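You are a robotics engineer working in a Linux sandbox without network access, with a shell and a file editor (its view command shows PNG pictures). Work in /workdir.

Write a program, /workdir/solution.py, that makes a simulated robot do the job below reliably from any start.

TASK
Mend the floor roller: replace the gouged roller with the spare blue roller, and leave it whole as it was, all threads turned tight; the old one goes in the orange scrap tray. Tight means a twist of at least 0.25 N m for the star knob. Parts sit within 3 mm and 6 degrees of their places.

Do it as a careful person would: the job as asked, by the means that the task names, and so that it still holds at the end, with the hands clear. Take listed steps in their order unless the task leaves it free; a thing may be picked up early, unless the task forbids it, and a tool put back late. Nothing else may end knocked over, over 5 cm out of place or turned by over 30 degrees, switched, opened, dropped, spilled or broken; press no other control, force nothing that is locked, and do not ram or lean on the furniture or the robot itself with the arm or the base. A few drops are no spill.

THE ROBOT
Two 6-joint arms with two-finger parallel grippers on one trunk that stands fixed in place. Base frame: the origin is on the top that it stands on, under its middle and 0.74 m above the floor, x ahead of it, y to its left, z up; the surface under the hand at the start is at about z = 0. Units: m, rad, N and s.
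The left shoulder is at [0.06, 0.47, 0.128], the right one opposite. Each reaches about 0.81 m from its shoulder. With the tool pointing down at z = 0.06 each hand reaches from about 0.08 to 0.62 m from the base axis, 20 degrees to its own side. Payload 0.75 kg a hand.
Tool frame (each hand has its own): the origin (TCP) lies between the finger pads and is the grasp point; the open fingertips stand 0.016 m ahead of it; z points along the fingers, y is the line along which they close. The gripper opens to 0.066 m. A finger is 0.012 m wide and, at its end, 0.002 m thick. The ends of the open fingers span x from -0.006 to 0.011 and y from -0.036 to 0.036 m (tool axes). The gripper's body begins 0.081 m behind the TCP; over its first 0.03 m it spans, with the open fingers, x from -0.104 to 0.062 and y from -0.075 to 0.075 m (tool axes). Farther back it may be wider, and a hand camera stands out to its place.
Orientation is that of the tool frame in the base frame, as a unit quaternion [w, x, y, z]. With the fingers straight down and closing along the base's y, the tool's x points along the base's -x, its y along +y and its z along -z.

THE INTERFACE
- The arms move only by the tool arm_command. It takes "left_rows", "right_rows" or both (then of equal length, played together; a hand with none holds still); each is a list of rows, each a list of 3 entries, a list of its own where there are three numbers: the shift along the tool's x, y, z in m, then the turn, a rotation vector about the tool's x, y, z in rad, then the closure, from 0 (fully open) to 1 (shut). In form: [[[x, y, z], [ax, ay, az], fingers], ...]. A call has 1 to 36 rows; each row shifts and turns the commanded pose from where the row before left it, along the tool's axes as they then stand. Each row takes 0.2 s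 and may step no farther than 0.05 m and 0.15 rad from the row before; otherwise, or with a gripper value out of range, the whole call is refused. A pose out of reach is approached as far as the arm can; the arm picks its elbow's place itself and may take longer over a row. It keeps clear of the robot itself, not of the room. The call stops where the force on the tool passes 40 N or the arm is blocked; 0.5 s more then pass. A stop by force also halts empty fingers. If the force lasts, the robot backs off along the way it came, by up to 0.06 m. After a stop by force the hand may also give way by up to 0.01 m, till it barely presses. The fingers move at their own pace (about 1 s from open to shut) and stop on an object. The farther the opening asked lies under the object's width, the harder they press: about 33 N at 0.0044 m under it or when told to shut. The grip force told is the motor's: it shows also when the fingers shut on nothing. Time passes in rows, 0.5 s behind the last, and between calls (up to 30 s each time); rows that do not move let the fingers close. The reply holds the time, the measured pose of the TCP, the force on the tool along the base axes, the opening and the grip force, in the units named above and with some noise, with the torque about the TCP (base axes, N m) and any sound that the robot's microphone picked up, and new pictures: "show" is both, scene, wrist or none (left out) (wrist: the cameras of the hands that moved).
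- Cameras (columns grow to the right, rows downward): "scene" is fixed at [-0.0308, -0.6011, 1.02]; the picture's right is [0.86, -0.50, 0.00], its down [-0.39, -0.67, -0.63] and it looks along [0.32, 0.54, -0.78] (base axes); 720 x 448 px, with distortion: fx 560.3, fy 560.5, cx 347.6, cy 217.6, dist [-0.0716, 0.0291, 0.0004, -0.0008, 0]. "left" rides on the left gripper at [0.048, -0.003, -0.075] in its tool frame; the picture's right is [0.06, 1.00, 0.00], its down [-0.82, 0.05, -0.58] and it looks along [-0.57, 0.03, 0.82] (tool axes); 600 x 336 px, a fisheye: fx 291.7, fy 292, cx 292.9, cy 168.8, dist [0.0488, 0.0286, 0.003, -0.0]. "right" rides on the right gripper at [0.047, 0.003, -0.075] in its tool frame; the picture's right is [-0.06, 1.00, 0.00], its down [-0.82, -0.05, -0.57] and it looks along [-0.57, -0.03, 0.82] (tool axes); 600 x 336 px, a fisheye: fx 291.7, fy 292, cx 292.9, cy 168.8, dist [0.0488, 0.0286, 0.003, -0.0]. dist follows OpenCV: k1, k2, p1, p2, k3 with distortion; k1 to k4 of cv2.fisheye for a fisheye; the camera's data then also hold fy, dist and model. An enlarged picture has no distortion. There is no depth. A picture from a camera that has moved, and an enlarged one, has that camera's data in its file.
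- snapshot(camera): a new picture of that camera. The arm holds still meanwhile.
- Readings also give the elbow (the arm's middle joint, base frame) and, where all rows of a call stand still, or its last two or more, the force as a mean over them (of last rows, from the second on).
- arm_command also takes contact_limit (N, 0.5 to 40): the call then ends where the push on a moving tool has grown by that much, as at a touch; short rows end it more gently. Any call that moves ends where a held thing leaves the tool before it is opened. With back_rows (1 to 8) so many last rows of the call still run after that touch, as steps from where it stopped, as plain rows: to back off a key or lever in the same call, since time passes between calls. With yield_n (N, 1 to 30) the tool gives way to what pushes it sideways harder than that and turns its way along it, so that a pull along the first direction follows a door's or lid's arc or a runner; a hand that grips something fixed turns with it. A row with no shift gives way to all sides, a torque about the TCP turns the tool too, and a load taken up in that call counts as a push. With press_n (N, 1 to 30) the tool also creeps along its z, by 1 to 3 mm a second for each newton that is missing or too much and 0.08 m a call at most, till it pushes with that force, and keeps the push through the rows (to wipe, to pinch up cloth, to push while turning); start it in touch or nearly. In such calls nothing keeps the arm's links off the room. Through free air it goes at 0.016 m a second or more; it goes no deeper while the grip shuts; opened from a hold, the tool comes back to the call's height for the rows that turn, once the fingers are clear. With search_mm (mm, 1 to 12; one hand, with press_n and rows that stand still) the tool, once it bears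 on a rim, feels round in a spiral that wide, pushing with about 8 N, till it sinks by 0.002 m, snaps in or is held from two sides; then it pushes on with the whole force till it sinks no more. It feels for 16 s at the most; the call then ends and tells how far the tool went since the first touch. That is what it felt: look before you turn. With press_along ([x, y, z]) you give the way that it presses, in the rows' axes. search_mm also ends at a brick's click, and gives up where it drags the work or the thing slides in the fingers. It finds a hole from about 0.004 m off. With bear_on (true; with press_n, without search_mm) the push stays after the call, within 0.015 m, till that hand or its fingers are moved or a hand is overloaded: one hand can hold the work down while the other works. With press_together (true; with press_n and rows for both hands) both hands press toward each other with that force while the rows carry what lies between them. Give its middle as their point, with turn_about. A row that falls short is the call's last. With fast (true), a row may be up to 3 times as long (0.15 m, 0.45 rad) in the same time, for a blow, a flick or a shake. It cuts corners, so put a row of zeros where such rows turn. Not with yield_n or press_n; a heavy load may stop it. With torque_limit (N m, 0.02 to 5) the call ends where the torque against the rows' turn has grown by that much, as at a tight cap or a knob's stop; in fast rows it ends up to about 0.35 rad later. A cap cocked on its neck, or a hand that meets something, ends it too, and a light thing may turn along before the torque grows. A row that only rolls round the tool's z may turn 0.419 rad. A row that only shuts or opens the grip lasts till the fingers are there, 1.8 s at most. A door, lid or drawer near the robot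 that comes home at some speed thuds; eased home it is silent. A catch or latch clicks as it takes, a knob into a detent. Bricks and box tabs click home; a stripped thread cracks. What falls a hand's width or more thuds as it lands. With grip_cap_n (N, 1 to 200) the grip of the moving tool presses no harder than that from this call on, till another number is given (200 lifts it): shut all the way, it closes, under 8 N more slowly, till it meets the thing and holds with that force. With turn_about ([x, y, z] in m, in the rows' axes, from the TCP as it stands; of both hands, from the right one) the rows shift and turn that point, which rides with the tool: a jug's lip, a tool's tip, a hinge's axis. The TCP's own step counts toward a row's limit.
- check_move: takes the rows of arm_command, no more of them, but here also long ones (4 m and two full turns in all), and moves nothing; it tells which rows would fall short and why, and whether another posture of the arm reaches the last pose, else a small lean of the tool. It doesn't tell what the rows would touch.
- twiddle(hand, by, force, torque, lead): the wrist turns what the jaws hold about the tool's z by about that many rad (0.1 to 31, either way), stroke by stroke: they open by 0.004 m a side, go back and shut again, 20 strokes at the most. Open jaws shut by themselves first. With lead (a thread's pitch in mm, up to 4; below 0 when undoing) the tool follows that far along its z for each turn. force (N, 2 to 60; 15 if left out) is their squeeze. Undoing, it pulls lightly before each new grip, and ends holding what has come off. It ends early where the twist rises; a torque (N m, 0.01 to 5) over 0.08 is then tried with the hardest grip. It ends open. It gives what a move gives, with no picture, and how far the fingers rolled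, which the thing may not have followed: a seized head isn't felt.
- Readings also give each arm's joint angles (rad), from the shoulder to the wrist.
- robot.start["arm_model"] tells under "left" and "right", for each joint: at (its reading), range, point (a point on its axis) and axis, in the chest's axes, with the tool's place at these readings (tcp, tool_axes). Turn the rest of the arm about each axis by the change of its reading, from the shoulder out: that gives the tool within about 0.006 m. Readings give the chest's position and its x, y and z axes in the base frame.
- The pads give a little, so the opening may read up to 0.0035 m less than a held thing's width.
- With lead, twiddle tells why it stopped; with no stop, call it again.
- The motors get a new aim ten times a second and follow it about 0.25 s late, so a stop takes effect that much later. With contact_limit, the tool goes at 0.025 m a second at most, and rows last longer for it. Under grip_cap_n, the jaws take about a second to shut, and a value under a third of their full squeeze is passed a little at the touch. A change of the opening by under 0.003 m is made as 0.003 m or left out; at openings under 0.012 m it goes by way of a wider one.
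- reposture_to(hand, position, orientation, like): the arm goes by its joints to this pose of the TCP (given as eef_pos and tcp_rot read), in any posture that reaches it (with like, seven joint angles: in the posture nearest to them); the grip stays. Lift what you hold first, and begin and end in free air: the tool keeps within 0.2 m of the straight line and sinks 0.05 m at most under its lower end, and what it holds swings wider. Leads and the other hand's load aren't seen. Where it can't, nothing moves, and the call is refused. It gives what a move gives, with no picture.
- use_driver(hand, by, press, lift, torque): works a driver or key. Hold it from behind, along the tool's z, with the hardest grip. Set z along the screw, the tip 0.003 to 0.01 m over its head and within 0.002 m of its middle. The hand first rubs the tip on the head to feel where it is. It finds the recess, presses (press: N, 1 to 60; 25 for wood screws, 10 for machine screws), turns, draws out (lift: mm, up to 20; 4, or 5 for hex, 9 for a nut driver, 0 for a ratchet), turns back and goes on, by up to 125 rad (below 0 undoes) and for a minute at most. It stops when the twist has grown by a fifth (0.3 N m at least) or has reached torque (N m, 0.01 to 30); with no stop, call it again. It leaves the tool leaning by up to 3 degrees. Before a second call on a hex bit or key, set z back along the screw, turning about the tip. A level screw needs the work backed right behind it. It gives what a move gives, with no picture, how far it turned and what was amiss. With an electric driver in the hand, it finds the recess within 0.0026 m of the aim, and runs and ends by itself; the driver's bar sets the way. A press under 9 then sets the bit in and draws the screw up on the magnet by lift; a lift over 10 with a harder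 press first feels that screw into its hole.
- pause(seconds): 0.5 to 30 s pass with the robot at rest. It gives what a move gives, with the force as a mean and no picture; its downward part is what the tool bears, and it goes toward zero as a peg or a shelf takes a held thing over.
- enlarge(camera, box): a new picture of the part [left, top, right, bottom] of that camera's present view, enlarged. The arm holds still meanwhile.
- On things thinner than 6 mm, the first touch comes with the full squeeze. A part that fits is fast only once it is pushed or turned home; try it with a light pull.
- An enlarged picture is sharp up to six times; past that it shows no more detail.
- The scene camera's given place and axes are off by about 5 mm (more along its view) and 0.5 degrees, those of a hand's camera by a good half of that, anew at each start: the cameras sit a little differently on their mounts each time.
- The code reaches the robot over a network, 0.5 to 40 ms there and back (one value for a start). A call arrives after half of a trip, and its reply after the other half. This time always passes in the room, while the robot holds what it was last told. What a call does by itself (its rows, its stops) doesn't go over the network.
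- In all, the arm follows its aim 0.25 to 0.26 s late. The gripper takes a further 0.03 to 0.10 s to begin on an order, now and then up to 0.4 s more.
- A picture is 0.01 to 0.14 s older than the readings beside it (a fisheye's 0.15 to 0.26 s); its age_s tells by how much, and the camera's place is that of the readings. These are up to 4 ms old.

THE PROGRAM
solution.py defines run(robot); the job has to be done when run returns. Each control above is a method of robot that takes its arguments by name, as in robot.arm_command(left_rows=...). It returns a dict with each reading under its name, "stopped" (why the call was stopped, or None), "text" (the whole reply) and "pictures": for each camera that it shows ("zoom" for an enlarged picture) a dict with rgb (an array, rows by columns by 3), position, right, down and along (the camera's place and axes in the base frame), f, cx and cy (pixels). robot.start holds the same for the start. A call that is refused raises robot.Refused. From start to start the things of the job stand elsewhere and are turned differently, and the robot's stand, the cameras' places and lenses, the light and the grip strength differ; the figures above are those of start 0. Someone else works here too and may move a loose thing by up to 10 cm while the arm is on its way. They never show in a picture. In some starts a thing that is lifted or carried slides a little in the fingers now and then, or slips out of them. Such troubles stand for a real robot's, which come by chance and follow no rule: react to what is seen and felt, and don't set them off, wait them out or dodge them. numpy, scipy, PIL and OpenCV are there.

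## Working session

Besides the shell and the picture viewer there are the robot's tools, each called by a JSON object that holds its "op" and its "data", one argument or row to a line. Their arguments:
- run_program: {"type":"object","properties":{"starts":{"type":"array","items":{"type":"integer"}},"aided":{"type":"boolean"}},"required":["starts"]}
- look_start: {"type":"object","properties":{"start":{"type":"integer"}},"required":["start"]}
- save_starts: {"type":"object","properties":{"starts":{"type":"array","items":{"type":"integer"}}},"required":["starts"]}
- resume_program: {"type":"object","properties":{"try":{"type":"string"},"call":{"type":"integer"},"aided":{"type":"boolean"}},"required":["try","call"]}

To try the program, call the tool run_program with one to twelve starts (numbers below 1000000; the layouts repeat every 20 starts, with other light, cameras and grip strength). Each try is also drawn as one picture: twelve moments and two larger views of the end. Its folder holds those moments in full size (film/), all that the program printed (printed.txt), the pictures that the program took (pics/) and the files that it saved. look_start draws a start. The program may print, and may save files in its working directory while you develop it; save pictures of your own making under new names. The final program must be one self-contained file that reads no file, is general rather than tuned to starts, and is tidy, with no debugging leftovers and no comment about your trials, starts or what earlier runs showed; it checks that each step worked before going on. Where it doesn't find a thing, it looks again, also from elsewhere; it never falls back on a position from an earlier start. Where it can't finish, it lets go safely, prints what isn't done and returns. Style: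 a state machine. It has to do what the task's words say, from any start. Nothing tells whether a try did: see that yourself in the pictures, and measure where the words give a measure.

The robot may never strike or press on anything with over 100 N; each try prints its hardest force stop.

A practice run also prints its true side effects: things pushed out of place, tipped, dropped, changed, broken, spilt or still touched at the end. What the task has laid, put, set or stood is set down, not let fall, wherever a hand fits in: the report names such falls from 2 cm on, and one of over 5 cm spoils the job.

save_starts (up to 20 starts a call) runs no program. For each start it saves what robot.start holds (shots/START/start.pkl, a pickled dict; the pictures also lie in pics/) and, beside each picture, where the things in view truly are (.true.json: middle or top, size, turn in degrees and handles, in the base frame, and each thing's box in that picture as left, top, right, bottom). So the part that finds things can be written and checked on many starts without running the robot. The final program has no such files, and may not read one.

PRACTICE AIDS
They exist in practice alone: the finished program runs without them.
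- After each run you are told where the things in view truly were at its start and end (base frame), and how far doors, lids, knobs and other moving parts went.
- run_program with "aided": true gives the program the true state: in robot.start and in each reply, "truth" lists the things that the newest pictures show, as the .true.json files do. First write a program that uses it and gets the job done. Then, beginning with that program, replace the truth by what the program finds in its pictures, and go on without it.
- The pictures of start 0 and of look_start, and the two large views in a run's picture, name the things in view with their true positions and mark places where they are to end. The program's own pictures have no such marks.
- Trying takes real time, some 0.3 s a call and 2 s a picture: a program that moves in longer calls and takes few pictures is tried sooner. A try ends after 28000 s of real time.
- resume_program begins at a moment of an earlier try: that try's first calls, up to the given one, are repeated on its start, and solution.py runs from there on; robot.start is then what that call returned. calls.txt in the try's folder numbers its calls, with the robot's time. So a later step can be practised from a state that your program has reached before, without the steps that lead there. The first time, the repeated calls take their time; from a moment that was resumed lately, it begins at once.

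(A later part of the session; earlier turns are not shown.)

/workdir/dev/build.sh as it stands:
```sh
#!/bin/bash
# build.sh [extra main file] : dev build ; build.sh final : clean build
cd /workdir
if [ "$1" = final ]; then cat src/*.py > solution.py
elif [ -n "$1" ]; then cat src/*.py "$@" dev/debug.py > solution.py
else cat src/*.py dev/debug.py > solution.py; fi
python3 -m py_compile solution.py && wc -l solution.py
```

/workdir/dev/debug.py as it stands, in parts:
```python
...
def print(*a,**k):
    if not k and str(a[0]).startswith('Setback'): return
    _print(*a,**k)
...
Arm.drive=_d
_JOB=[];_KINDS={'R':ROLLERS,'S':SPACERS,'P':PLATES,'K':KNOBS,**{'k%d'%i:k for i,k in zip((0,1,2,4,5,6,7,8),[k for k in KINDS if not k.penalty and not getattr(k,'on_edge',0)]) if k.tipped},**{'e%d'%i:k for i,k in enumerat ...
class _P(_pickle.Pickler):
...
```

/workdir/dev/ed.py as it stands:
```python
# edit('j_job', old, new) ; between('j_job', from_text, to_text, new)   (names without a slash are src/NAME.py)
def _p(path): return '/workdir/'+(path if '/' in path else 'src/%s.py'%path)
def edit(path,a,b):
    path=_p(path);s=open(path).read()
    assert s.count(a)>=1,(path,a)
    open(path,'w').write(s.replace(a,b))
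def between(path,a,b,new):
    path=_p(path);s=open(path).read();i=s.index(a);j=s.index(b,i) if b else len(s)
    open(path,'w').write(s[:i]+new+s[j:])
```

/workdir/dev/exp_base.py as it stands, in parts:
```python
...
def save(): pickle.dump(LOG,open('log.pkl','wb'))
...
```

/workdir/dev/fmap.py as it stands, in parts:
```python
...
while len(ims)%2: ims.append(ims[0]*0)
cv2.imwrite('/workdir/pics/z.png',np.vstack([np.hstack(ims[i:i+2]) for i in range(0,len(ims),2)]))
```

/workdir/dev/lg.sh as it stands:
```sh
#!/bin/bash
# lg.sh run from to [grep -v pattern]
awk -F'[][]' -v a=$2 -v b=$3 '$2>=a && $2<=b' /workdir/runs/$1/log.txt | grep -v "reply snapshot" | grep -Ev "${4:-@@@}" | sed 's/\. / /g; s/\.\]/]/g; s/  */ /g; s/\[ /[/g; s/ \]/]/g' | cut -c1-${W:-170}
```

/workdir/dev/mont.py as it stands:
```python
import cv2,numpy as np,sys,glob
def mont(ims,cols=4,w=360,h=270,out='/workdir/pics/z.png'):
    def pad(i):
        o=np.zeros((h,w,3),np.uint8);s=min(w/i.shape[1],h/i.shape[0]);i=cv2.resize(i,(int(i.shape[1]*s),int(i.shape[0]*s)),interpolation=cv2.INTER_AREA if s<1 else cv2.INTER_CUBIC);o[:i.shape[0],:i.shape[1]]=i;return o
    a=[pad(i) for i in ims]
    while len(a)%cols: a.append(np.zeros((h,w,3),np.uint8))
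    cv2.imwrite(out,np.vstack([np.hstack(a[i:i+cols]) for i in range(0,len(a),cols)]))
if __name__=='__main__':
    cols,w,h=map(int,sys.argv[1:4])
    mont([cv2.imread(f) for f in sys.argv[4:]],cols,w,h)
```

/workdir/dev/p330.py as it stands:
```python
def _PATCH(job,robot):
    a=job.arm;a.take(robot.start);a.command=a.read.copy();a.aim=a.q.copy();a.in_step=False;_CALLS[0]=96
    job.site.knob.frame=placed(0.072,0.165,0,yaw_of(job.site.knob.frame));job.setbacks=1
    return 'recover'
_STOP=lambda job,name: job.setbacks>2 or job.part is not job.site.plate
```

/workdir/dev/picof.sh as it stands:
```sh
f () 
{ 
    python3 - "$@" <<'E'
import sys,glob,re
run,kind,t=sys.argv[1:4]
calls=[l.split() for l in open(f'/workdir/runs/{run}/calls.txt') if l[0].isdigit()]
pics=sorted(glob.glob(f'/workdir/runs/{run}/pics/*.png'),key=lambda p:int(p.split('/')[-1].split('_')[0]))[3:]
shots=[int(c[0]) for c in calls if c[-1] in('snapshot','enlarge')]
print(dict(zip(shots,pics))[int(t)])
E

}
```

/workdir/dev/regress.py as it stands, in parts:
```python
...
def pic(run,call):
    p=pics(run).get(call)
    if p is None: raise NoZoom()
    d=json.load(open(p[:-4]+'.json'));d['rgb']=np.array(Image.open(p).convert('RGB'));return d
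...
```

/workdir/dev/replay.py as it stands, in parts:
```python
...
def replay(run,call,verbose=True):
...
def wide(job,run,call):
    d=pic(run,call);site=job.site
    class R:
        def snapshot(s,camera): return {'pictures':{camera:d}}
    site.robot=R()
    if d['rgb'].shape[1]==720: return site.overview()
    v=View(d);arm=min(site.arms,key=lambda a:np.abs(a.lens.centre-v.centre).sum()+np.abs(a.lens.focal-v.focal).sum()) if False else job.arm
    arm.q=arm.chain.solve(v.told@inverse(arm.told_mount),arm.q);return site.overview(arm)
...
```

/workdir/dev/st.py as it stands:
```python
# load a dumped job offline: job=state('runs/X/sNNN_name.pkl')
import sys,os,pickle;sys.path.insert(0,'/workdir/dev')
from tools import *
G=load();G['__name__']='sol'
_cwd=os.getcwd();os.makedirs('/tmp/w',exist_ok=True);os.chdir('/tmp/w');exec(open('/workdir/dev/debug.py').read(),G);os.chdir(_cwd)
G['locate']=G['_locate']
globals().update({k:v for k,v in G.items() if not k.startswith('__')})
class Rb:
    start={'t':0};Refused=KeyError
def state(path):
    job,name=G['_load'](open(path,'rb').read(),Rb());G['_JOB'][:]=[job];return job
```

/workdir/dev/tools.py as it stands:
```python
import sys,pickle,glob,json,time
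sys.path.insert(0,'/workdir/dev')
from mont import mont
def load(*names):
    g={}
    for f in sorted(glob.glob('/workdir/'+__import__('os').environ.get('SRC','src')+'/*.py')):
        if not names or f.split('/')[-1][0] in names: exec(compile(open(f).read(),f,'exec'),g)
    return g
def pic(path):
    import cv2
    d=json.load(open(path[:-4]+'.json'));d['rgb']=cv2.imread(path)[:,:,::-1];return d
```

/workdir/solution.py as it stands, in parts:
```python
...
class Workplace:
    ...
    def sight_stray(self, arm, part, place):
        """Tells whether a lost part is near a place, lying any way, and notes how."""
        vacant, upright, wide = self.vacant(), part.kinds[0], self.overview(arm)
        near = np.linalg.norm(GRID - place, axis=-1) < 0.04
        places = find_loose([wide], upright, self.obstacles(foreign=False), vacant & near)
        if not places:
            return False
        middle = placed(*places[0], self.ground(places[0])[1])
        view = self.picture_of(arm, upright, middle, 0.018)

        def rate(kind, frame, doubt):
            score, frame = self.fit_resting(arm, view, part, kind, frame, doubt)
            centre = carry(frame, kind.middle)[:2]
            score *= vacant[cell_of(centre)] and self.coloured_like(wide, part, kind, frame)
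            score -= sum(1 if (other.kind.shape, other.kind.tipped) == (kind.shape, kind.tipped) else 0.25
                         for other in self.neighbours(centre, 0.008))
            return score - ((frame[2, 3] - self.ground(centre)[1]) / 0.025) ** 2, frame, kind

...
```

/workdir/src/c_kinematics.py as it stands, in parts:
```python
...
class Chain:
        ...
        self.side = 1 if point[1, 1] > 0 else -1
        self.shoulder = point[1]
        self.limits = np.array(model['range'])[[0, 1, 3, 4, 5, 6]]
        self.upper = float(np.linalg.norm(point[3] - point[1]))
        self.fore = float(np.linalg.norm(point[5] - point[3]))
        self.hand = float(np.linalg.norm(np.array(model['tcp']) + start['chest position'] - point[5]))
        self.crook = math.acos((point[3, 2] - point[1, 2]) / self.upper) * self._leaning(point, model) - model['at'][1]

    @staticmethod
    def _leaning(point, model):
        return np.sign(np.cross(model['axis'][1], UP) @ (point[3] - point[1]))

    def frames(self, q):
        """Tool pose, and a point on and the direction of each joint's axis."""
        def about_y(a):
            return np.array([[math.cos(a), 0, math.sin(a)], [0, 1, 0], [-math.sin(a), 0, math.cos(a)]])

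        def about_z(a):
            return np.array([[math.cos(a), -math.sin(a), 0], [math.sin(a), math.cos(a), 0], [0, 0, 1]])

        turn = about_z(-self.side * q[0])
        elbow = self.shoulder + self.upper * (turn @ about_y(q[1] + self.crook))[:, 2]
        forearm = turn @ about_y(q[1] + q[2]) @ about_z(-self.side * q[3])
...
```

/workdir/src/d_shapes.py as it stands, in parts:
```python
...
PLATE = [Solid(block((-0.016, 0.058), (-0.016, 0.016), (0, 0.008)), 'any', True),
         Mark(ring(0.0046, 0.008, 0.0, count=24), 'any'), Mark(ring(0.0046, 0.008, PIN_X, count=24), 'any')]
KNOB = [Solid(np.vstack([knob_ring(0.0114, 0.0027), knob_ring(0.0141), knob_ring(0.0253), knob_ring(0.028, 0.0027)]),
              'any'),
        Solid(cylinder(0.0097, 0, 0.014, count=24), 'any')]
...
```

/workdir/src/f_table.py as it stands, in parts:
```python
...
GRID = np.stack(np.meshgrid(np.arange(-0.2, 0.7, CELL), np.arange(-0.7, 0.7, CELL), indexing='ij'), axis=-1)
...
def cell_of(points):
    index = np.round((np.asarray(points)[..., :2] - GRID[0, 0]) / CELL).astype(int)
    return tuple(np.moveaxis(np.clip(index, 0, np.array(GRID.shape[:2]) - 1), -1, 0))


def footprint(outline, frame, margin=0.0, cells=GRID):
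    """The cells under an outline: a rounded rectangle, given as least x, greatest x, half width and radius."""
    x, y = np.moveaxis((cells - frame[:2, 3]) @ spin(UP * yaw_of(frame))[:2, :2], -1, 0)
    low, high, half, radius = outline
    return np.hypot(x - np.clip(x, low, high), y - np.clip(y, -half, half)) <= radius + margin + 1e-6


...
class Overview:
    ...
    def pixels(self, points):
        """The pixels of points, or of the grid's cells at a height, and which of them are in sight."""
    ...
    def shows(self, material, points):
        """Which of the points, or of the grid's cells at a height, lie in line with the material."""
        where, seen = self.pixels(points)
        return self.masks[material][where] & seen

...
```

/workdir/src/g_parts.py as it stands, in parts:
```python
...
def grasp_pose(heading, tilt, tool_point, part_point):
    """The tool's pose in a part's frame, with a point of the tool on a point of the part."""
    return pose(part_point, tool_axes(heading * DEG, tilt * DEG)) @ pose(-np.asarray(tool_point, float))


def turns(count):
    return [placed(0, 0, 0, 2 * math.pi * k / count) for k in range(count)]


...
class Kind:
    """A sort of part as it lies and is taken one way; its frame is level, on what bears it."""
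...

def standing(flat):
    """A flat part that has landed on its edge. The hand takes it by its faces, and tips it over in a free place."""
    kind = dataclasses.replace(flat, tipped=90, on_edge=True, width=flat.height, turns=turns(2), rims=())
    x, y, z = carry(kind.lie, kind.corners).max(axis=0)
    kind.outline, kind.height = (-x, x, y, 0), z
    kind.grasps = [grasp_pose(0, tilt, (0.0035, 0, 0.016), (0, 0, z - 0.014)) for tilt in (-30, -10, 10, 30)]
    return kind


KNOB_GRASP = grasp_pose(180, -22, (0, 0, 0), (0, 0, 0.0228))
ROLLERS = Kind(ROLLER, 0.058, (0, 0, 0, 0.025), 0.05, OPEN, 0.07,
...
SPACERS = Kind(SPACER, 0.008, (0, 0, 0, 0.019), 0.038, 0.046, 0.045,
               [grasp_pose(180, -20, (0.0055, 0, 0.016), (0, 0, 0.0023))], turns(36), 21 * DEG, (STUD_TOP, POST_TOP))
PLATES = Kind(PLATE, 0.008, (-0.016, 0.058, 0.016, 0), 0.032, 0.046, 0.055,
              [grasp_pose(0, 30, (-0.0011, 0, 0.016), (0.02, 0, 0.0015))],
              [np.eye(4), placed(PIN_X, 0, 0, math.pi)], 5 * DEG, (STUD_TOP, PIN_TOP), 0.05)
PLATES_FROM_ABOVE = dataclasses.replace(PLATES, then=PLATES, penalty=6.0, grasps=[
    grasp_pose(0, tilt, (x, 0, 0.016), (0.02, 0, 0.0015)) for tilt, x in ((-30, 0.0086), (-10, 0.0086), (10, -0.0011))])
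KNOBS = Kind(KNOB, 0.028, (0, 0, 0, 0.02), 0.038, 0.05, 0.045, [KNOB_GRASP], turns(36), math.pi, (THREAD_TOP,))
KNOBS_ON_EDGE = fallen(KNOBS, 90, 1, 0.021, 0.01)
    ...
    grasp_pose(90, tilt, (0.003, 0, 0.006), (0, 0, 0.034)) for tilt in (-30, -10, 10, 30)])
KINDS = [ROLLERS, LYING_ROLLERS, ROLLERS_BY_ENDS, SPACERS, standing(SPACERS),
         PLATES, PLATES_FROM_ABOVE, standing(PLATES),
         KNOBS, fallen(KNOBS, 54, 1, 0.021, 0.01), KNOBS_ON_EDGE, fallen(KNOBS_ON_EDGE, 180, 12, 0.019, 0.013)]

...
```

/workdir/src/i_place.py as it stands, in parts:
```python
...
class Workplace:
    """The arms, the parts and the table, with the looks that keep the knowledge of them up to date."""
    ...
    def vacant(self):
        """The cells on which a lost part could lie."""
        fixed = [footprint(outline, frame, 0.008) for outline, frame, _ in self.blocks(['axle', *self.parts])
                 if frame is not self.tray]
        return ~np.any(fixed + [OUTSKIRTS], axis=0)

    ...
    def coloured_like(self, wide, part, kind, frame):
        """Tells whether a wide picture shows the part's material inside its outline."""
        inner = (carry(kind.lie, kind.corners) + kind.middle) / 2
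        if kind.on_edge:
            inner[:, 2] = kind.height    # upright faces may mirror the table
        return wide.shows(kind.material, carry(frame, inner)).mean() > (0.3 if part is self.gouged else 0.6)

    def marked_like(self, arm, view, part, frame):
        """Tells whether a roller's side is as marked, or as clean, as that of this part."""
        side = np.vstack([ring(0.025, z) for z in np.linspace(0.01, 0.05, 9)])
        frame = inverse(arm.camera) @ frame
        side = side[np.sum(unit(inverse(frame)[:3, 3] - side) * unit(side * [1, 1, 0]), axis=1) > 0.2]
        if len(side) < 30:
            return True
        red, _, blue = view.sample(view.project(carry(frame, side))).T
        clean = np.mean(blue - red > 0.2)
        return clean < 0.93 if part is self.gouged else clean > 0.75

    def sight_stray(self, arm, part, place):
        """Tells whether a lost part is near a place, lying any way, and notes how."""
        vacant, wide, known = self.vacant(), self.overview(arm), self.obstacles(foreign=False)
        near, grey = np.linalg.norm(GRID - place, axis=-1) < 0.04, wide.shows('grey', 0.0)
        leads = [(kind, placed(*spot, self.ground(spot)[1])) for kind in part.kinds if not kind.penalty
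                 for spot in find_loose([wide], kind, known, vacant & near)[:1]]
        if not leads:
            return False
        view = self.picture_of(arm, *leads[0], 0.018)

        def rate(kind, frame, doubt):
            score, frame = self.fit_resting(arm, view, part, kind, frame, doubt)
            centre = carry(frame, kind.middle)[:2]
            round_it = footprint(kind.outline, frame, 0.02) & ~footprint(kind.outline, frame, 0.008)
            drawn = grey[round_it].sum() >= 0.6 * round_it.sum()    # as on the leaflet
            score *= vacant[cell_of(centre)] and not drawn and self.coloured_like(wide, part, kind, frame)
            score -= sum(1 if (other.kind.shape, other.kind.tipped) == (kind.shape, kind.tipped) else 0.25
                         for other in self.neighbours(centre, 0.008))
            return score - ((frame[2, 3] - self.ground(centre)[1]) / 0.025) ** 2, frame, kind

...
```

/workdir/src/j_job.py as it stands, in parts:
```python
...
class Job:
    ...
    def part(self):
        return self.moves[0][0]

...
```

```bash
cd /workdir && cat > /tmp/e3.py <<'E'
from ed import *
edit('i_place',"""        near, grey = np.linalg.norm(GRID - place, axis=-1) < 0.04, wide.shows('grey', 0.0)
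""","""        near = np.linalg.norm(GRID - place, axis=-1) < 0.04
""")
edit('i_place',"""            round_it = footprint(kind.outline, frame, 0.02) & ~footprint(kind.outline, frame, 0.008)
            drawn = grey[round_it].sum() >= 0.6 * round_it.sum()    # as on the leaflet
            score *= vacant[cell_of(centre)] and not drawn and self.coloured_like(wide, part, kind, frame)
""","""            score *= (vacant[cell_of(centre)] and self.coloured_like(wide, part, kind, frame)
                      and not self.printed(wide, kind, frame))
""")
edit('i_place',"""    def marked_like(""",'''    @staticmethod
    def printed(wide, kind, frame):
        """Tells whether an outline has paper all round it, as the drawings on the leaflet have."""
        round_it = footprint(kind.outline, frame, 0.02) & ~footprint(kind.outline, frame, 0.008)
        return wide.shows('grey', frame[2, 3] + kind.height)[round_it].sum() >= 0.6 * round_it.sum()

    def marked_like(''')
E
dev/py /tmp/e3.py; export OMP_NUM_THREADS=1; dev/py dev/regress.py '039_*' | grep -v nozoom | cut -c1-140; (time dev/py dev/regress.py '02[4-9]_*' '03[456]_*' > /tmp/new.txt) 2>&1 | grep real; grep -c . /tmp/new.txt; grep -c nozoom /tmp/new.txt; grep ERR /tmp/new.txt | head -3; grep -c "was True now True" /tmp/new.txt; grep -E "was True now False|was False now True" /tmp/new.txt
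```

```text
039_start330 113 side plate [0.575 0.07 ] was False now False
039_start330 158 side plate [0.175 0.27 ] was False now True [194. 285.  -0.] 90
039_start330 179 side plate [0.175 0.27 ] was False now True [192. 284.  -2.] 90
039_start330 184 side plate [-0.105  0.07 ] was False now False
039_start330 204 side plate [0.17 0.31] was False now True [191. 283.   2.] 90
039_start330 211 side plate [-0.115  0.045] was False now False
039_start330 237 side plate [0.265 0.235] was True now True [269. 212.  -0.] 90
real	7m34.049s
329
7
029_start0 136 ERR TypeError("'NoneType' object is not subscriptable")
113
024_start12 239 spacer [0.295 0.295] was True now False
024_start14 207 spacer [-0.185  0.005] was True now False
024_start14 232 spacer [-0.185 -0.01 ] was True now False
024_start14 248 spacer [-0.185  0.   ] was True now False
025_start16 203 spacer [-0.17   0.155] was False now True [-156.  215.   -2.] 90
029_start0 403 side plate [0.255 0.14 ] was False now True [247. 139.   3.] 90
029_start0 427 side plate [0.235 0.155] was False now True [249. 136.   0.] 90
029_start0 431 side plate [0.275 0.125] was False now True [246. 140.   5.] 90
029_start0 454 side plate [0.27 0.16] was False now True [249. 139.  -0.] 90
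029_start0 462 side plate [0.24 0.12] was False now True [249. 140.   0.] 90
029_start0 497 side plate [0.25  0.155] was False now True [250. 139.  -0.] 90
029_start0 521 side plate [0.25 0.13] was False now True [245. 139.   5.] 90
029_start0 539 side plate [0.25  0.145] was False now True [246. 138.   3.] 90
029_start0 567 side plate [0.255 0.12 ] was False now True [249. 140.   1.] 90
029_start0 595 side plate [0.275 0.145] was False now True [249. 139.  -1.] 90
029_start0 599 side plate [0.225 0.15 ] was False now True [250. 140.  -1.] 90
029_start0 655 side plate [0.245 0.145] was False now True [246. 138.   4.] 90
029_start0 678 side plate [0.25 0.14] was False now True [246. 138.   3.] 90
029_start0 706 side plate [0.27  0.155] was False now True [247. 136.   3.] 90
029_start0 710 side plate [0.23  0.125] was False now True [249. 139.   1.] 90
029_start0 733 side plate [0.23  0.155] was False now True [249. 139.  -0.] 90
029_start0 741 side plate [0.27  0.125] was False now True [249. 139.  -1.] 90
029_start13 100 star knob [-0.185 -0.165] was True now False
```

```bash
cd /workdir && cat > /tmp/t.py <<'E'
from regress import *
out=[]
for run,call in (('039_start330',237),('025_start16',203),('024_start12',239),('029_start13',100),('029_start0',403)):
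    pr=Workplace.printed;W=[]
    def spy(wide,kind,frame):
        ri=footprint(kind.outline, frame, 0.02) & ~footprint(kind.outline, frame, 0.008);h=frame[2,3]+kind.height
        print('     band grey %.2f bare %.2f seen %.2f'%(wide.shows('grey',h)[ri].mean(),wide.shows('bare',h)[ri].mean(),wide.pixels(h)[1][ri].mean()),kind.tipped,(frame[:3,3]*1e3).round(0));W.append(wide)
        return pr(wide,kind,frame)
    Workplace.printed=staticmethod(spy)
    b=io.StringIO()
    with contextlib.redirect_stdout(b): job,r=replay(run,call)
    print('\n'.join(b.getvalue().strip().split('\n')[-5:]))
    Workplace.printed=staticmethod(pr)
    v=W[0] if W else wide(job,run,call+1);im=v.view.rgb.copy();m=v.masks['grey'];im[m]=(im[m]*0.5+[120,0,120]).astype(np.uint8)
    out.append(np.vstack([cv2.resize(im,(400,224)),cv2.resize(pic(run,call+2)['rgb'],(400,400))]))
Image.fromarray(np.hstack(out)).save('/workdir/pics/z.png')
E
dev/py /tmp/t.py
```

```text
   t0 0.003 0.47 [258. 250.   1.] yaw 73 vacant True
     band grey 0.35 bare 0.15 seen 0.79 0.0 [252. 230.   1.]
   t90 0.003 0.61 [269. 212.  -0.] yaw 163 vacant True
     band grey 0.48 bare 0.07 seen 1.00 90 [269. 212.  -0.]
039_start330 237 side plate [0.265 0.235] was True now True [269. 212.  -0.] 90
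     band grey 0.78 bare 0.19 seen 0.97 90 [-162.  190.    0.]
     band grey 0.34 bare 0.27 seen 0.61 0.0 [-170.  213.   -0.]
   t90 0.003 0.52 [-156.  215.   -2.] yaw 90 vacant True
     band grey 0.46 bare 0.14 seen 0.59 90 [-156.  215.   -2.]
025_start16 203 spacer [-0.17   0.155] was False now True [-156.  215.   -2.] 90
     band grey 0.99 bare 0.01 seen 1.00 90 [301. 311.   1.]
     band grey 0.87 bare 0.13 seen 1.00 90 [298. 310.   1.]
   t90 0.003 0.40 [296. 285.  -3.] yaw 163 vacant True
     band grey 0.57 bare 0.37 seen 1.00 90 [296. 285.  -3.]
024_start12 239 spacer [0.295 0.295] was True now False
   t180 0.003 0.36 [-172. -193.   -0.] yaw -0 vacant True
     band grey 0.52 bare 0.38 seen 1.00 180 [-172. -193.   -0.]
   t90 0.003 0.41 [-180. -214.    4.] yaw 21 vacant True
     band grey 0.46 bare 0.41 seen 1.00 90 [-180. -214.    4.]
029_start13 100 star knob [-0.185 -0.165] was True now False
   t90 0.003 0.91 [247. 139.   3.] yaw 1 vacant True
     band grey 0.00 bare 0.97 seen 1.00 90 [247. 139.   3.]
   t90 0.003 0.91 [247. 139.   3.] yaw 1 vacant True
     band grey 0.00 bare 0.97 seen 1.00 90 [247. 139.   3.]
029_start0 403 side plate [0.255 0.14 ] was False now True [247. 139.   3.] 90
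```

View /workdir/pics/z.png

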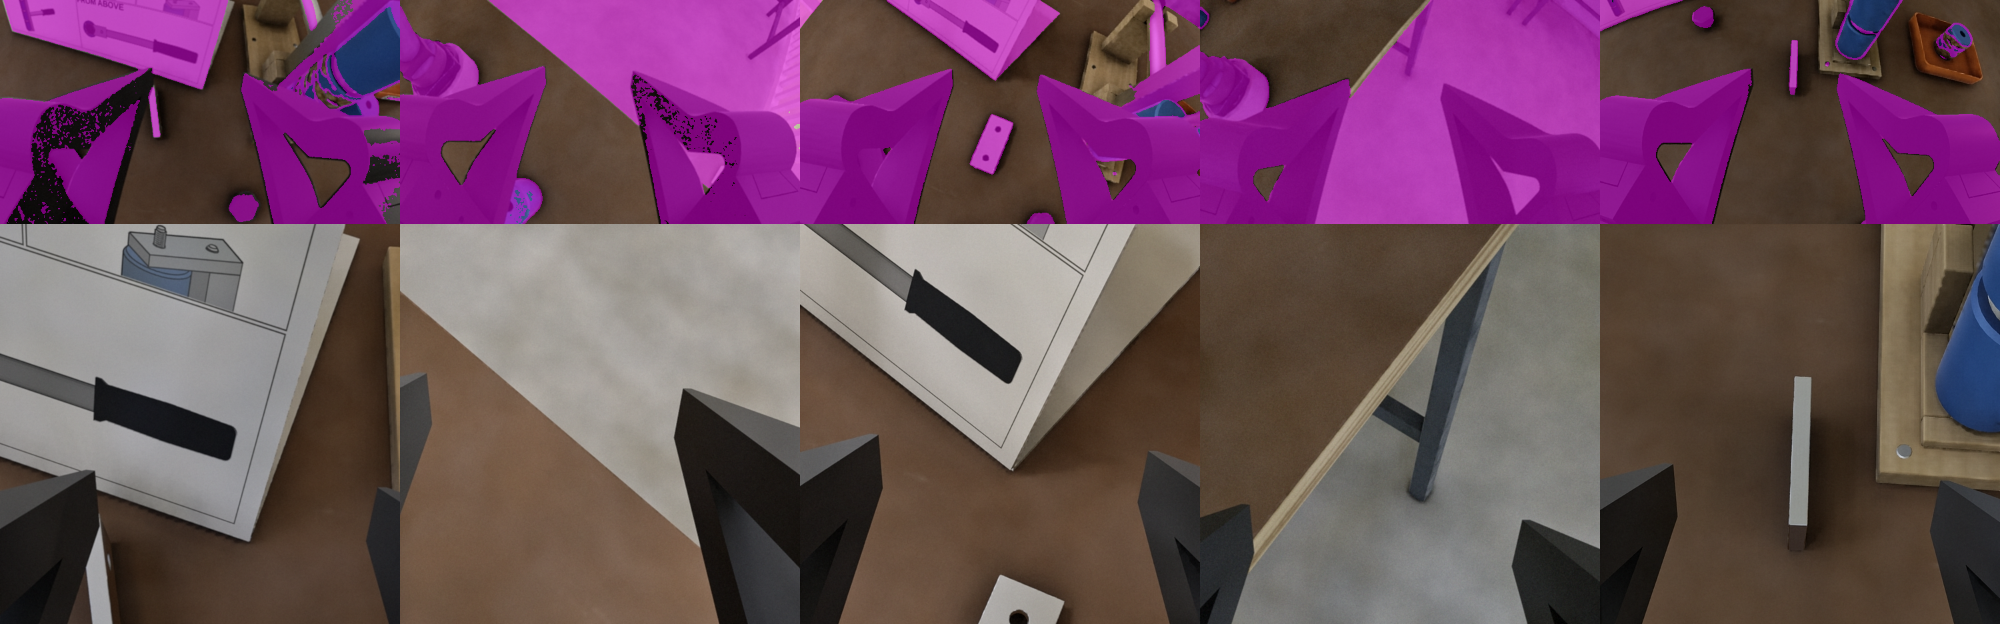

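```bash
cd /workdir && cat > /tmp/t.py <<'E'
from regress import *
def one2(a):
    run,call=a;W=[];fr=Workplace.fit_resting;S=[]
    def spy(s,arm,view,part,kind,frame,doubt):
        r=fr(s,arm,view,part,kind,frame,doubt);S.append(r);return r
    Workplace.fit_resting=spy
    try:
        with contextlib.redirect_stdout(io.StringIO()): job,r=replay(run,call,False)
    finally: Workplace.fit_resting=fr
    if not r: return None
    p=job.part;kind,frame=p.kind,p.frame;w=wide(job,run,call+1)
    ri=footprint(kind.outline, frame, 0.02) & ~footprint(kind.outline, frame, 0.008);h=frame[2,3]+kind.height
    sc=[s for s,f in S if f is frame][0];seen=w.pixels(h)[1][ri].mean()
    return '%s %d %s t%d %s score %.2f grey %.2f bare %.2f seen %.2f'%(run,call,p.name.replace(' ','_'),kind.tipped,','.join('%.0f'%v for v in frame[:3,3]*1e3),sc,w.shows('grey',h)[ri].mean()/seen,w.shows('bare',h)[ri].mean()/seen,seen)
jobs=[(l.split()[0],int(l.split()[1])) for l in open('/tmp/new.txt') if 'now True' in l]+[('039_start330',c) for c in (158,179,204,237)]
cv2.setNumThreads(1)
with mp.Pool(2) as P:
    for l in P.imap(one2,jobs):
        if l: print(l,flush=True)
E
OMP_NUM_THREADS=1 dev/py /tmp/t.py > /tmp/acc.txt; wc -l /tmp/acc.txt; sort -k9 -n -r /tmp/acc.txt | head -22; echo; grep -E "plate t90" /tmp/acc.txt | sort -k7 -n | head -5; echo; sort -k7 -n /tmp/acc.txt | head -12
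```

```text
135 /tmp/acc.txt
025_start16 203 spacer t90 -156,215,-2 score 0.52 grey 0.69 bare 0.22 seen 0.62
024_start14 219 spacer t90 -158,158,-1 score 0.51 grey 0.68 bare 0.32 seen 0.59
024_start14 264 spacer t90 -157,31,-3 score 0.54 grey 0.59 bare 0.41 seen 1.00
029_start0 529 side_plate t0 472,204,1 score 0.42 grey 0.53 bare 0.46 seen 0.71
039_start330 237 side_plate t90 269,212,-0 score 0.61 grey 0.46 bare 0.09 seen 1.00
029_start4 207 spare_roller t0 -38,-209,1 score 0.78 grey 0.42 bare 0.42 seen 1.00
029_start13 433 side_plate t0 419,141,1 score 0.70 grey 0.32 bare 0.63 seen 0.84
029_start7 137 star_knob t54 488,140,-4 score 0.74 grey 0.30 bare 0.54 seen 0.87
029_start7 171 star_knob t54 487,140,-3 score 0.70 grey 0.29 bare 0.53 seen 0.90
029_start7 154 star_knob t54 489,139,-5 score 0.73 grey 0.29 bare 0.55 seen 0.90
029_start10 336 outer_roller t90 -42,-78,3 score 0.82 grey 0.29 bare 0.55 seen 1.00
029_start13 453 side_plate t0 462,142,0 score 0.75 grey 0.26 bare 0.70 seen 0.97
029_start7 118 star_knob t54 487,140,-0 score 0.70 grey 0.25 bare 0.60 seen 1.00
029_start13 443 side_plate t0 419,141,1 score 0.74 grey 0.25 bare 0.72 seen 0.96
029_start13 424 side_plate t0 461,143,1 score 0.69 grey 0.23 bare 0.74 seen 1.00
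024_start12 341 outer_roller t90 103,210,1 score 0.90 grey 0.23 bare 0.62 seen 1.00
039_start330 204 side_plate t90 191,283,2 score 0.82 grey 0.14 bare 0.71 seen 0.89
039_start330 179 side_plate t90 192,284,-2 score 0.83 grey 0.14 bare 0.59 seen 1.00
029_start15 126 outer_roller t90 270,209,3 score 0.84 grey 0.14 bare 0.70 seen 1.00
039_start330 158 side_plate t90 194,285,-0 score 0.83 grey 0.13 bare 0.57 seen 1.00
029_start1 305 spare_roller t90 236,-4,1 score 0.89 grey 0.11 bare 0.64 seen 1.00
024_start18 215 gouged_roller t0 -9,-202,-0 score 0.80 grey 0.11 bare 0.88 seen 1.00

039_start330 237 side_plate t90 269,212,-0 score 0.61 grey 0.46 bare 0.09 seen 1.00
039_start330 204 side_plate t90 191,283,2 score 0.82 grey 0.14 bare 0.71 seen 0.89
039_start330 158 side_plate t90 194,285,-0 score 0.83 grey 0.13 bare 0.57 seen 1.00
039_start330 179 side_plate t90 192,284,-2 score 0.83 grey 0.14 bare 0.59 seen 1.00
029_start0 427 side_plate t90 249,136,0 score 0.86 grey 0.00 bare 0.98 seen 1.00

029_start0 529 side_plate t0 472,204,1 score 0.42 grey 0.53 bare 0.46 seen 0.71
024_start14 219 spacer t90 -158,158,-1 score 0.51 grey 0.68 bare 0.32 seen 0.59
025_start16 203 spacer t90 -156,215,-2 score 0.52 grey 0.69 bare 0.22 seen 0.62
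024_start14 264 spacer t90 -157,31,-3 score 0.54 grey 0.59 bare 0.41 seen 1.00
039_start330 237 side_plate t90 269,212,-0 score 0.61 grey 0.46 bare 0.09 seen 1.00
024_start3 169 gouged_roller t90 391,-279,-0 score 0.62 grey 0.10 bare 0.85 seen 1.00
024_start5 283 side_plate t0 333,203,3 score 0.66 grey 0.00 bare 1.00 seen 0.94
024_start3 327 side_plate t0 31,168,3 score 0.68 grey 0.00 bare 1.00 seen 0.96
024_start3 375 star_knob t0 180,145,-0 score 0.69 grey 0.00 bare 0.97 seen 0.98
029_start13 176 side_plate t0 130,185,0 score 0.69 grey 0.00 bare 1.00 seen 0.95
029_start13 424 side_plate t0 461,143,1 score 0.69 grey 0.23 bare 0.74 seen 1.00
029_start13 433 side_plate t0 419,141,1 score 0.70 grey 0.32 bare 0.63 seen 0.84
```

```bash
cd /workdir && cat > /tmp/e4.py <<'E'
from ed import *
between('i_place',"    @staticmethod\n    def printed","    def marked_like",'''    @staticmethod
    def clutter(wide, kind, frame):
        """The share of grey round an outline; it is large where the leaflet or the floor has only feigned a part."""
        height = frame[2, 3] + kind.height
        round_it = footprint(kind.outline, frame, 0.02) & ~footprint(kind.outline, frame, 0.008)
        return wide.shows('grey', height)[round_it].sum() / max(wide.pixels(height)[1][round_it].sum(), 1)

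''')
edit('i_place',"""            score *= (vacant[cell_of(centre)] and self.coloured_like(wide, part, kind, frame)
                      and not self.printed(wide, kind, frame))
""","""            score *= vacant[cell_of(centre)] and self.coloured_like(wide, part, kind, frame)
            score -= 0.6 * self.clutter(wide, kind, frame)
""")
between('g_parts',"def standing(flat)","KNOB_GRASP = grasp_pose","")
edit('g_parts',"KNOBS = Kind(KNOB,","""PLATES_ON_EDGE = Kind(PLATE, 0.032, (-0.037, 0.037, 0.004, 0), 0.008, 0.046, 0.055,
                      [grasp_pose(0, tilt, (0.0035, 0, 0.016), (0, 0, 0.018)) for tilt in (-30, -10, 10, 30)],
                      turns(2), tipped=90, on_edge=True)
KNOBS = Kind(KNOB,""")
edit('g_parts',"SPACERS, standing(SPACERS),\n         PLATES, PLATES_FROM_ABOVE, standing(PLATES),\n","SPACERS, PLATES, PLATES_FROM_ABOVE, PLATES_ON_EDGE,\n")
edit('dev/debug.py',"{'e%d'%i:k for i,k in enumerate(k for k in KINDS if getattr(k,'on_edge',0))}","{'e1':k for k in KINDS if getattr(k,'on_edge',0)}")
E
dev/py /tmp/e4.py; export OMP_NUM_THREADS=1; dev/py dev/regress.py '039_*' | grep -v nozoom | cut -c1-140; dev/build.sh /tmp/res.py dev/p330.py
```

```text
039_start330 113 side plate [0.575 0.07 ] was False now False
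039_start330 158 side plate [0.175 0.27 ] was False now True [194. 284.   0.] 90
039_start330 179 side plate [0.175 0.27 ] was False now True [192. 284.  -2.] 90
039_start330 184 side plate [-0.105  0.07 ] was False now False
039_start330 204 side plate [0.17 0.31] was False now True [191. 283.   2.] 90
039_start330 211 side plate [-0.115  0.045] was False now False
039_start330 237 side plate [0.265 0.235] was True now False
2320 solution.py
```

{"op": "resume_program", "data": {
  "try": "037_start330",
  "call": 96,
  "aided": true
}}

```text
start 330: the program ran to its end; ended at 264 s after 38 calls; force stops 0; side effects: none; picture: runs/040_start330/film.png
truly, at the start (base frame, m): blue roller middle [0.2, 0.1, 0.049], turned -90.0 degrees; nylon spacer middle [0.2, 0.1, 0.082], turned -90.0 degrees; spare blue roller middle [0.205, -0.027, 0.029], turned -39.0 degrees; nylon spacer middle [0.2, 0.1, 0.148], turned -90.0 degrees; blue roller middle [0.2, 0.1, 0.181], turned -90.0 degrees; side plate bar middle [0.221, 0.1, 0.215], turned -90.0 degrees; star knob middle [0.2, 0.1, 0.233], turned -90.0 degrees; gouged roller middle [0.2, 0.1, 0.115], turned -90.0 degrees; scrap top [0.3, -0.17, 0.004], turned -90.0 degrees; roller leaflet middle [0.384, 0.392, 0.133], turned -107.0 degrees; hand roller frame middle [0.35, 0.1, 0.121], turned -90.0 degrees; orange scrap tray middle [0.3, -0.17, 0.015], turned -90.0 degrees
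truly, at the end (base frame, m): blue roller middle [0.2, 0.1, 0.049], turned -90.0 degrees; nylon spacer middle [0.2, 0.1, 0.082], turned -90.0 degrees; spare blue roller middle [0.205, -0.027, 0.029], turned -39.0 degrees; nylon spacer middle [0.2, 0.1, 0.148], turned -90.0 degrees; blue roller middle [0.2, 0.1, 0.181], turned -90.0 degrees; side plate bar middle [0.192, 0.283, 0.016], turned -79.0 degrees; star knob middle [0.072, 0.165, 0.014], turned -111.0 degrees; gouged roller middle [0.2, 0.1, 0.115], turned -90.0 degrees; scrap top [0.3, -0.17, 0.004], turned -90.0 degrees; roller leaflet middle [0.384, 0.392, 0.133], turned -107.0 degrees
dev stop at recover
real 56 s, calls 134
```

```bash
cd /workdir && grep -E "==|stray|!!" runs/040_start330/log.txt | cut -c1-160; dev/py dev/why.py 040_start330 | cut -c1-260
```

```text
[96] == recover side plate -> table left t 206 cpu 0
[97] == search_axle side plate -> table left t 208 cpu 0
[104] == search side plate -> table left t 211 cpu 2
[112]    stray at [0.435 0.275] False
[115]    stray at [0.575 0.07 ] False
[119]    stray at [0.455 0.155] True [ 0.3836  0.1845 -0.0008] -16 tipped 90
[119] == plan side plate -> table left t 236 cpu 8
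[119]    !! Setback('no arm can move the side plate')
[119] == recover side plate -> table left t 236 cpu 9
[120] == search side plate -> table left t 241 cpu 9
[128]    stray at [-0.015  0.06 ] False
[132]    stray at [0.175 0.27 ] False
[134]    !! Setback('the left arm was stopped: out of reach')
[134] == recover side plate -> table left t 264 cpu 14
040_start330 side plate table [384. 185.  -1.] yaw -16 t 90 goal table jig [0.21 0.1 ]
  foreign 1 left r0.20 g-30#6 | r0.35 g-40#13 | r0.25 g-30#10 | r0.73 g-30#6 | r0.42 g-30#7 | r0.72 g-30#16 | r0.34 g-38#13 | r0.47 g-30#7
  foreign 1 right far | far | far | far | far | far | far | far
  foreign 0 left r0.20 g-30#6 | r0.35 g-20#8 | r0.25 g-30#10 | r0.73 g-30#8 | r0.42 g-25#10 | r0.72 g-30#8 | r0.34 g-15#10 | r0.47 g-30#7
  foreign 0 right far | far | far | far | far | far | far | far
```

```bash
cd /workdir && W=170 dev/lg.sh 040_start330 116 134 colour | tail -32; P=runs/040_start330/pics; ls $P/*.png | xargs -n1 basename | tr '\n' ' '; ls runs/040_start330/*stray.pkl | xargs -n1 basename | tr '\n' ' '
```

```text
[122] travel l 6 t 244 [336 167 320] miss [-0.6 -0 -0.2] [-0.1 -0.2 0] lead [2 -25 -5 -4 -3 -2] F [6 -13 7] Mz 0.21 t6 -0.04 w 46.4 g 0
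[123] TRUTH {'name': 'side plate bar', 'centre': [0.192, 0.283, 0.016], 'size': [0.032, 0.074, 0.008], 'yaw': -79.0, 'tilt': 90, 'foot_top_z': [0.0, 0.032]}
[124] TRUTH {'name': 'side plate bar', 'centre': [0.192, 0.283, 0.016], 'size': [0.032, 0.074, 0.008], 'yaw': -79.0, 'tilt': 90, 'foot_top_z': [0.0, 0.032]}
[125] TRUTH {'name': 'side plate bar', 'centre': [0.192, 0.283, 0.016], 'size': [0.032, 0.074, 0.008], 'yaw': -79.0, 'tilt': 90, 'foot_top_z': [0.0, 0.032]}
[125] sync True dt 1.4 moved [0 -1 1 -2 -1 0] None
[126] TRUTH {'name': 'side plate bar', 'centre': [0.192, 0.283, 0.016], 'size': [0.032, 0.074, 0.008], 'yaw': -79.0, 'tilt': 90, 'foot_top_z': [0.0, 0.032]}
[126] travel l 19 t 250 [-35 169 179] miss [-1 1.1 -1.1] [-0 0.1 -0.5] lead [2 4 -8 -5 4 3] F [-1 2 4] Mz 0.32 t6 0.07 w 46.4 g 0
[127] TRUTH {'name': 'side plate bar', 'centre': [0.192, 0.283, 0.016], 'size': [0.032, 0.074, 0.008], 'yaw': -79.0, 'tilt': 90, 'foot_top_z': [0.0, 0.032]}
[128] TRUTH {'name': 'side plate bar', 'centre': [0.192, 0.283, 0.016], 'size': [0.032, 0.074, 0.008], 'yaw': -79.0, 'tilt': 90, 'foot_top_z': [0.0, 0.032]}
[128] fit 51 PLATE score 0.38 n 135 moved [-4.2 -0.1 0] [0.2 0.1 1.7]
[128] fit 52 PLATE score 0.37 n 158 moved [-3.6 0.5 0.1] [0.2 -0 0.2]
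[128] fit 53 PLATE score 0.23 n 159 moved [-0.3 -0 0.8] [0.6 -2.4 0.2]
[128] fit 54 PLATE score 0.30 n 136 moved [-3.4 0.1 -3] [0 13.7 0.2]
[128] stray at [-0.015 0.06] False
[129] TRUTH {'name': 'side plate bar', 'centre': [0.192, 0.283, 0.016], 'size': [0.032, 0.074, 0.008], 'yaw': -79.0, 'tilt': 90, 'foot_top_z': [0.0, 0.032]}
[129] sync True dt 3.1 moved [-1 0 2 -3 -1 6] None
[130] TRUTH {'name': 'side plate bar', 'centre': [0.192, 0.283, 0.016], 'size': [0.032, 0.074, 0.008], 'yaw': -79.0, 'tilt': 90, 'foot_top_z': [0.0, 0.032]}
[130] travel l 8 t 257 [66 270 180] miss [0.7 0.1 -0.5] [0.1 -0.2 0.1] lead [-1 -1 -15 -1 7 2] F [4 6 -3] Mz -0.26 t6 0.00 w 46.4 g 0
[131] TRUTH {'name': 'side plate bar', 'centre': [0.192, 0.283, 0.016], 'size': [0.032, 0.074, 0.008], 'yaw': -79.0, 'tilt': 90, 'foot_top_z': [0.0, 0.032]}
[132] TRUTH {'name': 'side plate bar', 'centre': [0.192, 0.283, 0.016], 'size': [0.032, 0.074, 0.008], 'yaw': -79.0, 'tilt': 90, 'foot_top_z': [0.0, 0.032]}
[132] fit 61 PLATE score 0.27 n 198 moved [2.4 0.9 -0.6] [-3.4 -2.3 -1.4]
[132] fit 62 PLATE score 0.50 n 204 moved [0 -0.8 -0.7] [-1.1 0.2 0.2]
[132] fit 63 PLATE score 0.50 n 204 moved [-0.2 -0.8 -0.7] [-1.2 -0.1 0.3]
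[132] fit 64 PLATE score 0.52 n 179 moved [-3.3 -0 -0.3] [-1 -0 1.7]
[132] stray at [0.175 0.27] False
[133] TRUTH {'name': 'side plate bar', 'centre': [0.192, 0.283, 0.016], 'size': [0.032, 0.074, 0.008], 'yaw': -79.0, 'tilt': 90, 'foot_top_z': [0.0, 0.032]}
[133] sync True dt 3.0 moved [-1 1 -2 1 3 2] None
[134] TRUTH {'name': 'side plate bar', 'centre': [0.192, 0.283, 0.016], 'size': [0.032, 0.074, 0.008], 'yaw': -79.0, 'tilt': 90, 'foot_top_z': [0.0, 0.032]}
[134] reply arm_command 263.6 None ["left hand out of reach, approached as far as the arm can: row 13 (row 13: the arm would meet the robot's body; short by 0.006 m and 0
[134] travel l 16 t 264 [23 442 189] miss [11.9 -19.4 9] [-3.2 1.5 -9.2] lead [0 0 0 0 0 0] F [-4 -6 0] Mz 0.0 t6 0.02 w 46.4 g 0
[134] !! Setback('the left arm was stopped: out of reach')
[134] == recover side plate -> table left t 264 cpu 14
128_zoom.png 129_left.png 130_zoom.png 131_zoom.png 132_zoom.png 136_left.png 137_scene.png 140_left.png 141_zoom.png 145_left.png 148_left.png 149_zoom.png 154_left.png 155_scene.png 158_left.png 159_zoom.png 163_left.png 164_zoom.png s110_stray.pkl s114_stray.pkl s117_stray.pkl s126_stray.pkl s130_stray.pkl 
```

```bash
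cd /workdir && R=runs/040_start330; P=$R/pics; grep -n "fit" $R/log.txt | sed -n 1,100p | awk '$0~/\[119\]/' | cut -c1-100; ls $R/fit*.jpg | xargs -n1 basename | tr '\n' ' '; python3 dev/mont.py 3 530 400 $P/148_left.png $P/149_zoom.png $(ls $R/fit0[34]*.jpg | tail -1) $P/163_left.png $P/164_zoom.png $R/fit064.jpg; dev/py dev/replay.py 040_start330 130 2>&1 | tail -1 >/dev/null; cat > /tmp/t.py <<'E'
from regress import *
for c in (117,130): replay('040_start330',c)
E
dev/py /tmp/t.py
```

```text
75:[119]    fit 41 PLATE score 0.58 n 140 moved [-0.6  0.2  0.8] [ 2.9 -0.   0.1]
77:[119]    fit 42 PLATE score 0.52 n 111 moved [ 1.6 -0.  -0.6] [-2.3 -0.  -0.4]
79:[119]    fit 43 PLATE score 0.65 n 122 moved [ 0.8 -0.5 -1.5] [-5.6  0.2 -0.2]
81:[119]    fit 44 PLATE score 0.69 n 140 moved [-0.1  0.2  1.6] [5.6 0.  0. ]
fit020.jpg fit021.jpg fit022.jpg fit023.jpg fit024.jpg fit031.jpg fit032.jpg fit033.jpg fit034.jpg fit041.jpg fit042.jpg fit043.jpg fit044.jpg fit051.jpg fit052.jpg fit053.jpg fit054.jpg fit061.jpg fit062.jpg fit063.jpg fit064.jpg    t90 0.01 0.69 [384. 185.  -1.] yaw -16 vacant True
   t90 0.01 0.59 [381. 161.   0.] yaw 1 vacant True
   t90 0.01 0.52 [430. 192.   0.] yaw 74 vacant True
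   t90 0.01 0.57 [432. 200.   0.] yaw 74 vacant True
   t90 0.01 0.54 [411. 131.  -3.] yaw 91 vacant True
   t90 0.01 0.64 [384. 184.  -2.] yaw 164 vacant True
   t90 0.003 0.58 [381. 161.   0.] yaw 1 vacant True
   t90 0.003 0.52 [430. 193.   0.] yaw 74 vacant True
   t90 0.003 0.65 [384. 185.  -2.] yaw 164 vacant True
   t90 0.003 0.69 [384. 185.  -1.] yaw -16 vacant True
040_start330 117 side plate [0.455 0.155] was True now True [384. 185.  -1.] 90
   t90 0.01 0.81 [191. 279.   5.] yaw 12 vacant True
   t90 0.01 0.81 [191. 279.   5.] yaw 12 vacant True
   t90 0.01 0.51 [223. 261.   7.] yaw 74 vacant True
   t90 0.01 0.52 [223. 261.   7.] yaw 74 vacant True
   t90 0.01 0.49 [242. 222.   4.] yaw 163 vacant True
   t90 0.003 0.50 [223. 261.   7.] yaw 74 vacant True
   t90 0.003 0.50 [223. 261.   6.] yaw 74 vacant True
   t90 0.003 0.52 [244. 221.   5.] yaw 163 vacant True
040_start330 130 side plate [0.175 0.27 ] was False now False
```

View /workdir/pics/z.png

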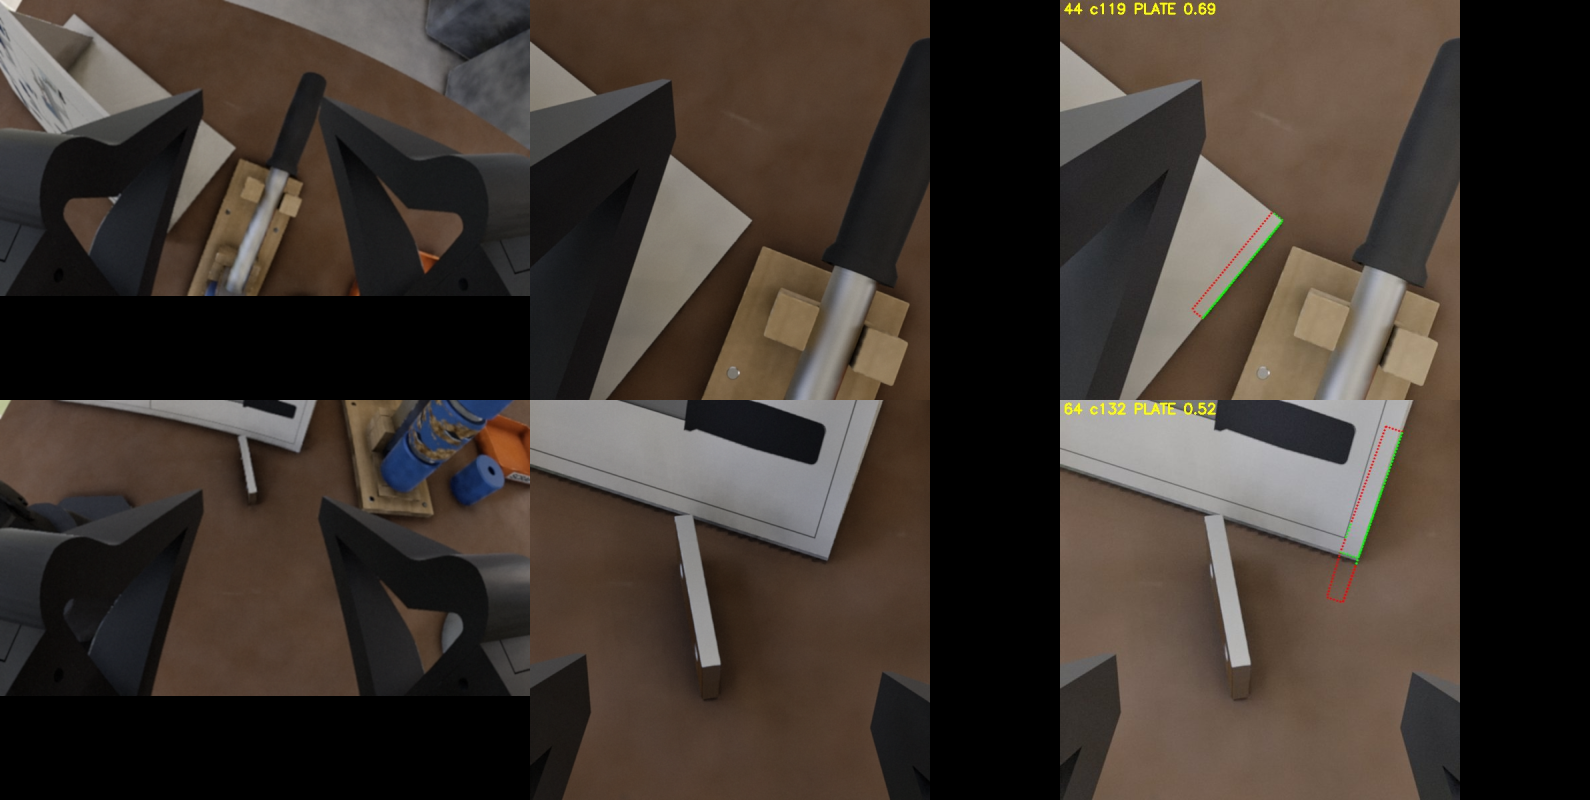

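```bash
cd /workdir && grep -h -A1 "reply arm_command.*out of reach" runs/02[2-9]_*/log.txt runs/0[34]*_*/log.txt | grep -v "^--" | sed -E 's/.*\(row [0-9]+: ([^;]*);.*/WHY \1/' | sed -E 's/ miss.*//' | paste - - | cut -c1-140 | sort | uniq | head -40; cat > /tmp/t.py <<'E'
import glob,numpy as np,pickle
from tools import load
g=load('a','b','c');start=pickle.load(open(sorted(glob.glob('shots/*/start.pkl'))[0],'rb'));ch=g['Chain'](start,'left')
rows=[]
for f in glob.glob('runs/02[2-9]_*/fric.txt')+glob.glob('runs/03*/fric.txt'):
    for l in open(f):
        v=l.split();q=np.array(v[4:10],float);T,p,_=ch.frames(q);rows.append((np.hypot(*(T[:2,3]-ch.shoulder[:2])),T[2,3],q[2],q[4]))
r=np.array(rows);r=r[np.argsort(r[:,0])];print(len(r));print(r[:60:3].round(3).tolist());print([(t,(r[:,0]<t).sum()) for t in (.1,.12,.14,.16,.18,.2,.22,.25)])
E
dev/py /tmp/t.py
```

```text
WHY the arm would meet the robot's body	[134]   travel l 16 t 264 [ 23. 442. 189.]
WHY the arm would meet the robot's body	[182]   grasp l 6 t 378 [167. -40. 100.]
WHY the arm would meet the robot's body	[187]   grasp l 6 t 390 [169. -33.  62.]
WHY the arm would meet the robot's body	[320]   travel r 47 t 590 [ 25. -83. 492.]
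8976
[[0.134, 0.312, 2.136, 1.773], [0.137, 0.318, 2.114, 1.691], [0.139, 0.322, 1.993, 2.106], [0.146, 0.292, 2.156, 1.843], [0.149, 0.176, 2.353, 1.818], [0.152, 0.181, 2.14, 1.982], [0.16, 0.181, 2.098, 1.995], [0.164, 0.181, 2.425, 1.753], [0.166, 0.181, 2.118, 1.955], [0.168, 0.183, 2.14, 1.94], [0.172, 0.184, 2.067, 1.998], [0.174, 0.178, 2.177, 1.875], [0.18, 0.317, 1.973, 1.891], [0.181, 0.185, 2.058, 1.985], [0.184, 0.183, 2.506, 1.594], [0.186, 0.183, 2.058, 1.969], [0.186, 0.125, 2.289, 1.682], [0.189, 0.063, 2.352, 1.473], [0.189, 0.034, 2.409, 1.134], [0.191, 0.084, 2.325, 1.336]]
[(0.1, np.int64(0)), (0.12, np.int64(0)), (0.14, np.int64(7)), (0.16, np.int64(18)), (0.18, np.int64(36)), (0.2, np.int64(75)), (0.22, np.int64(404)), (0.25, np.int64(1248))]
```

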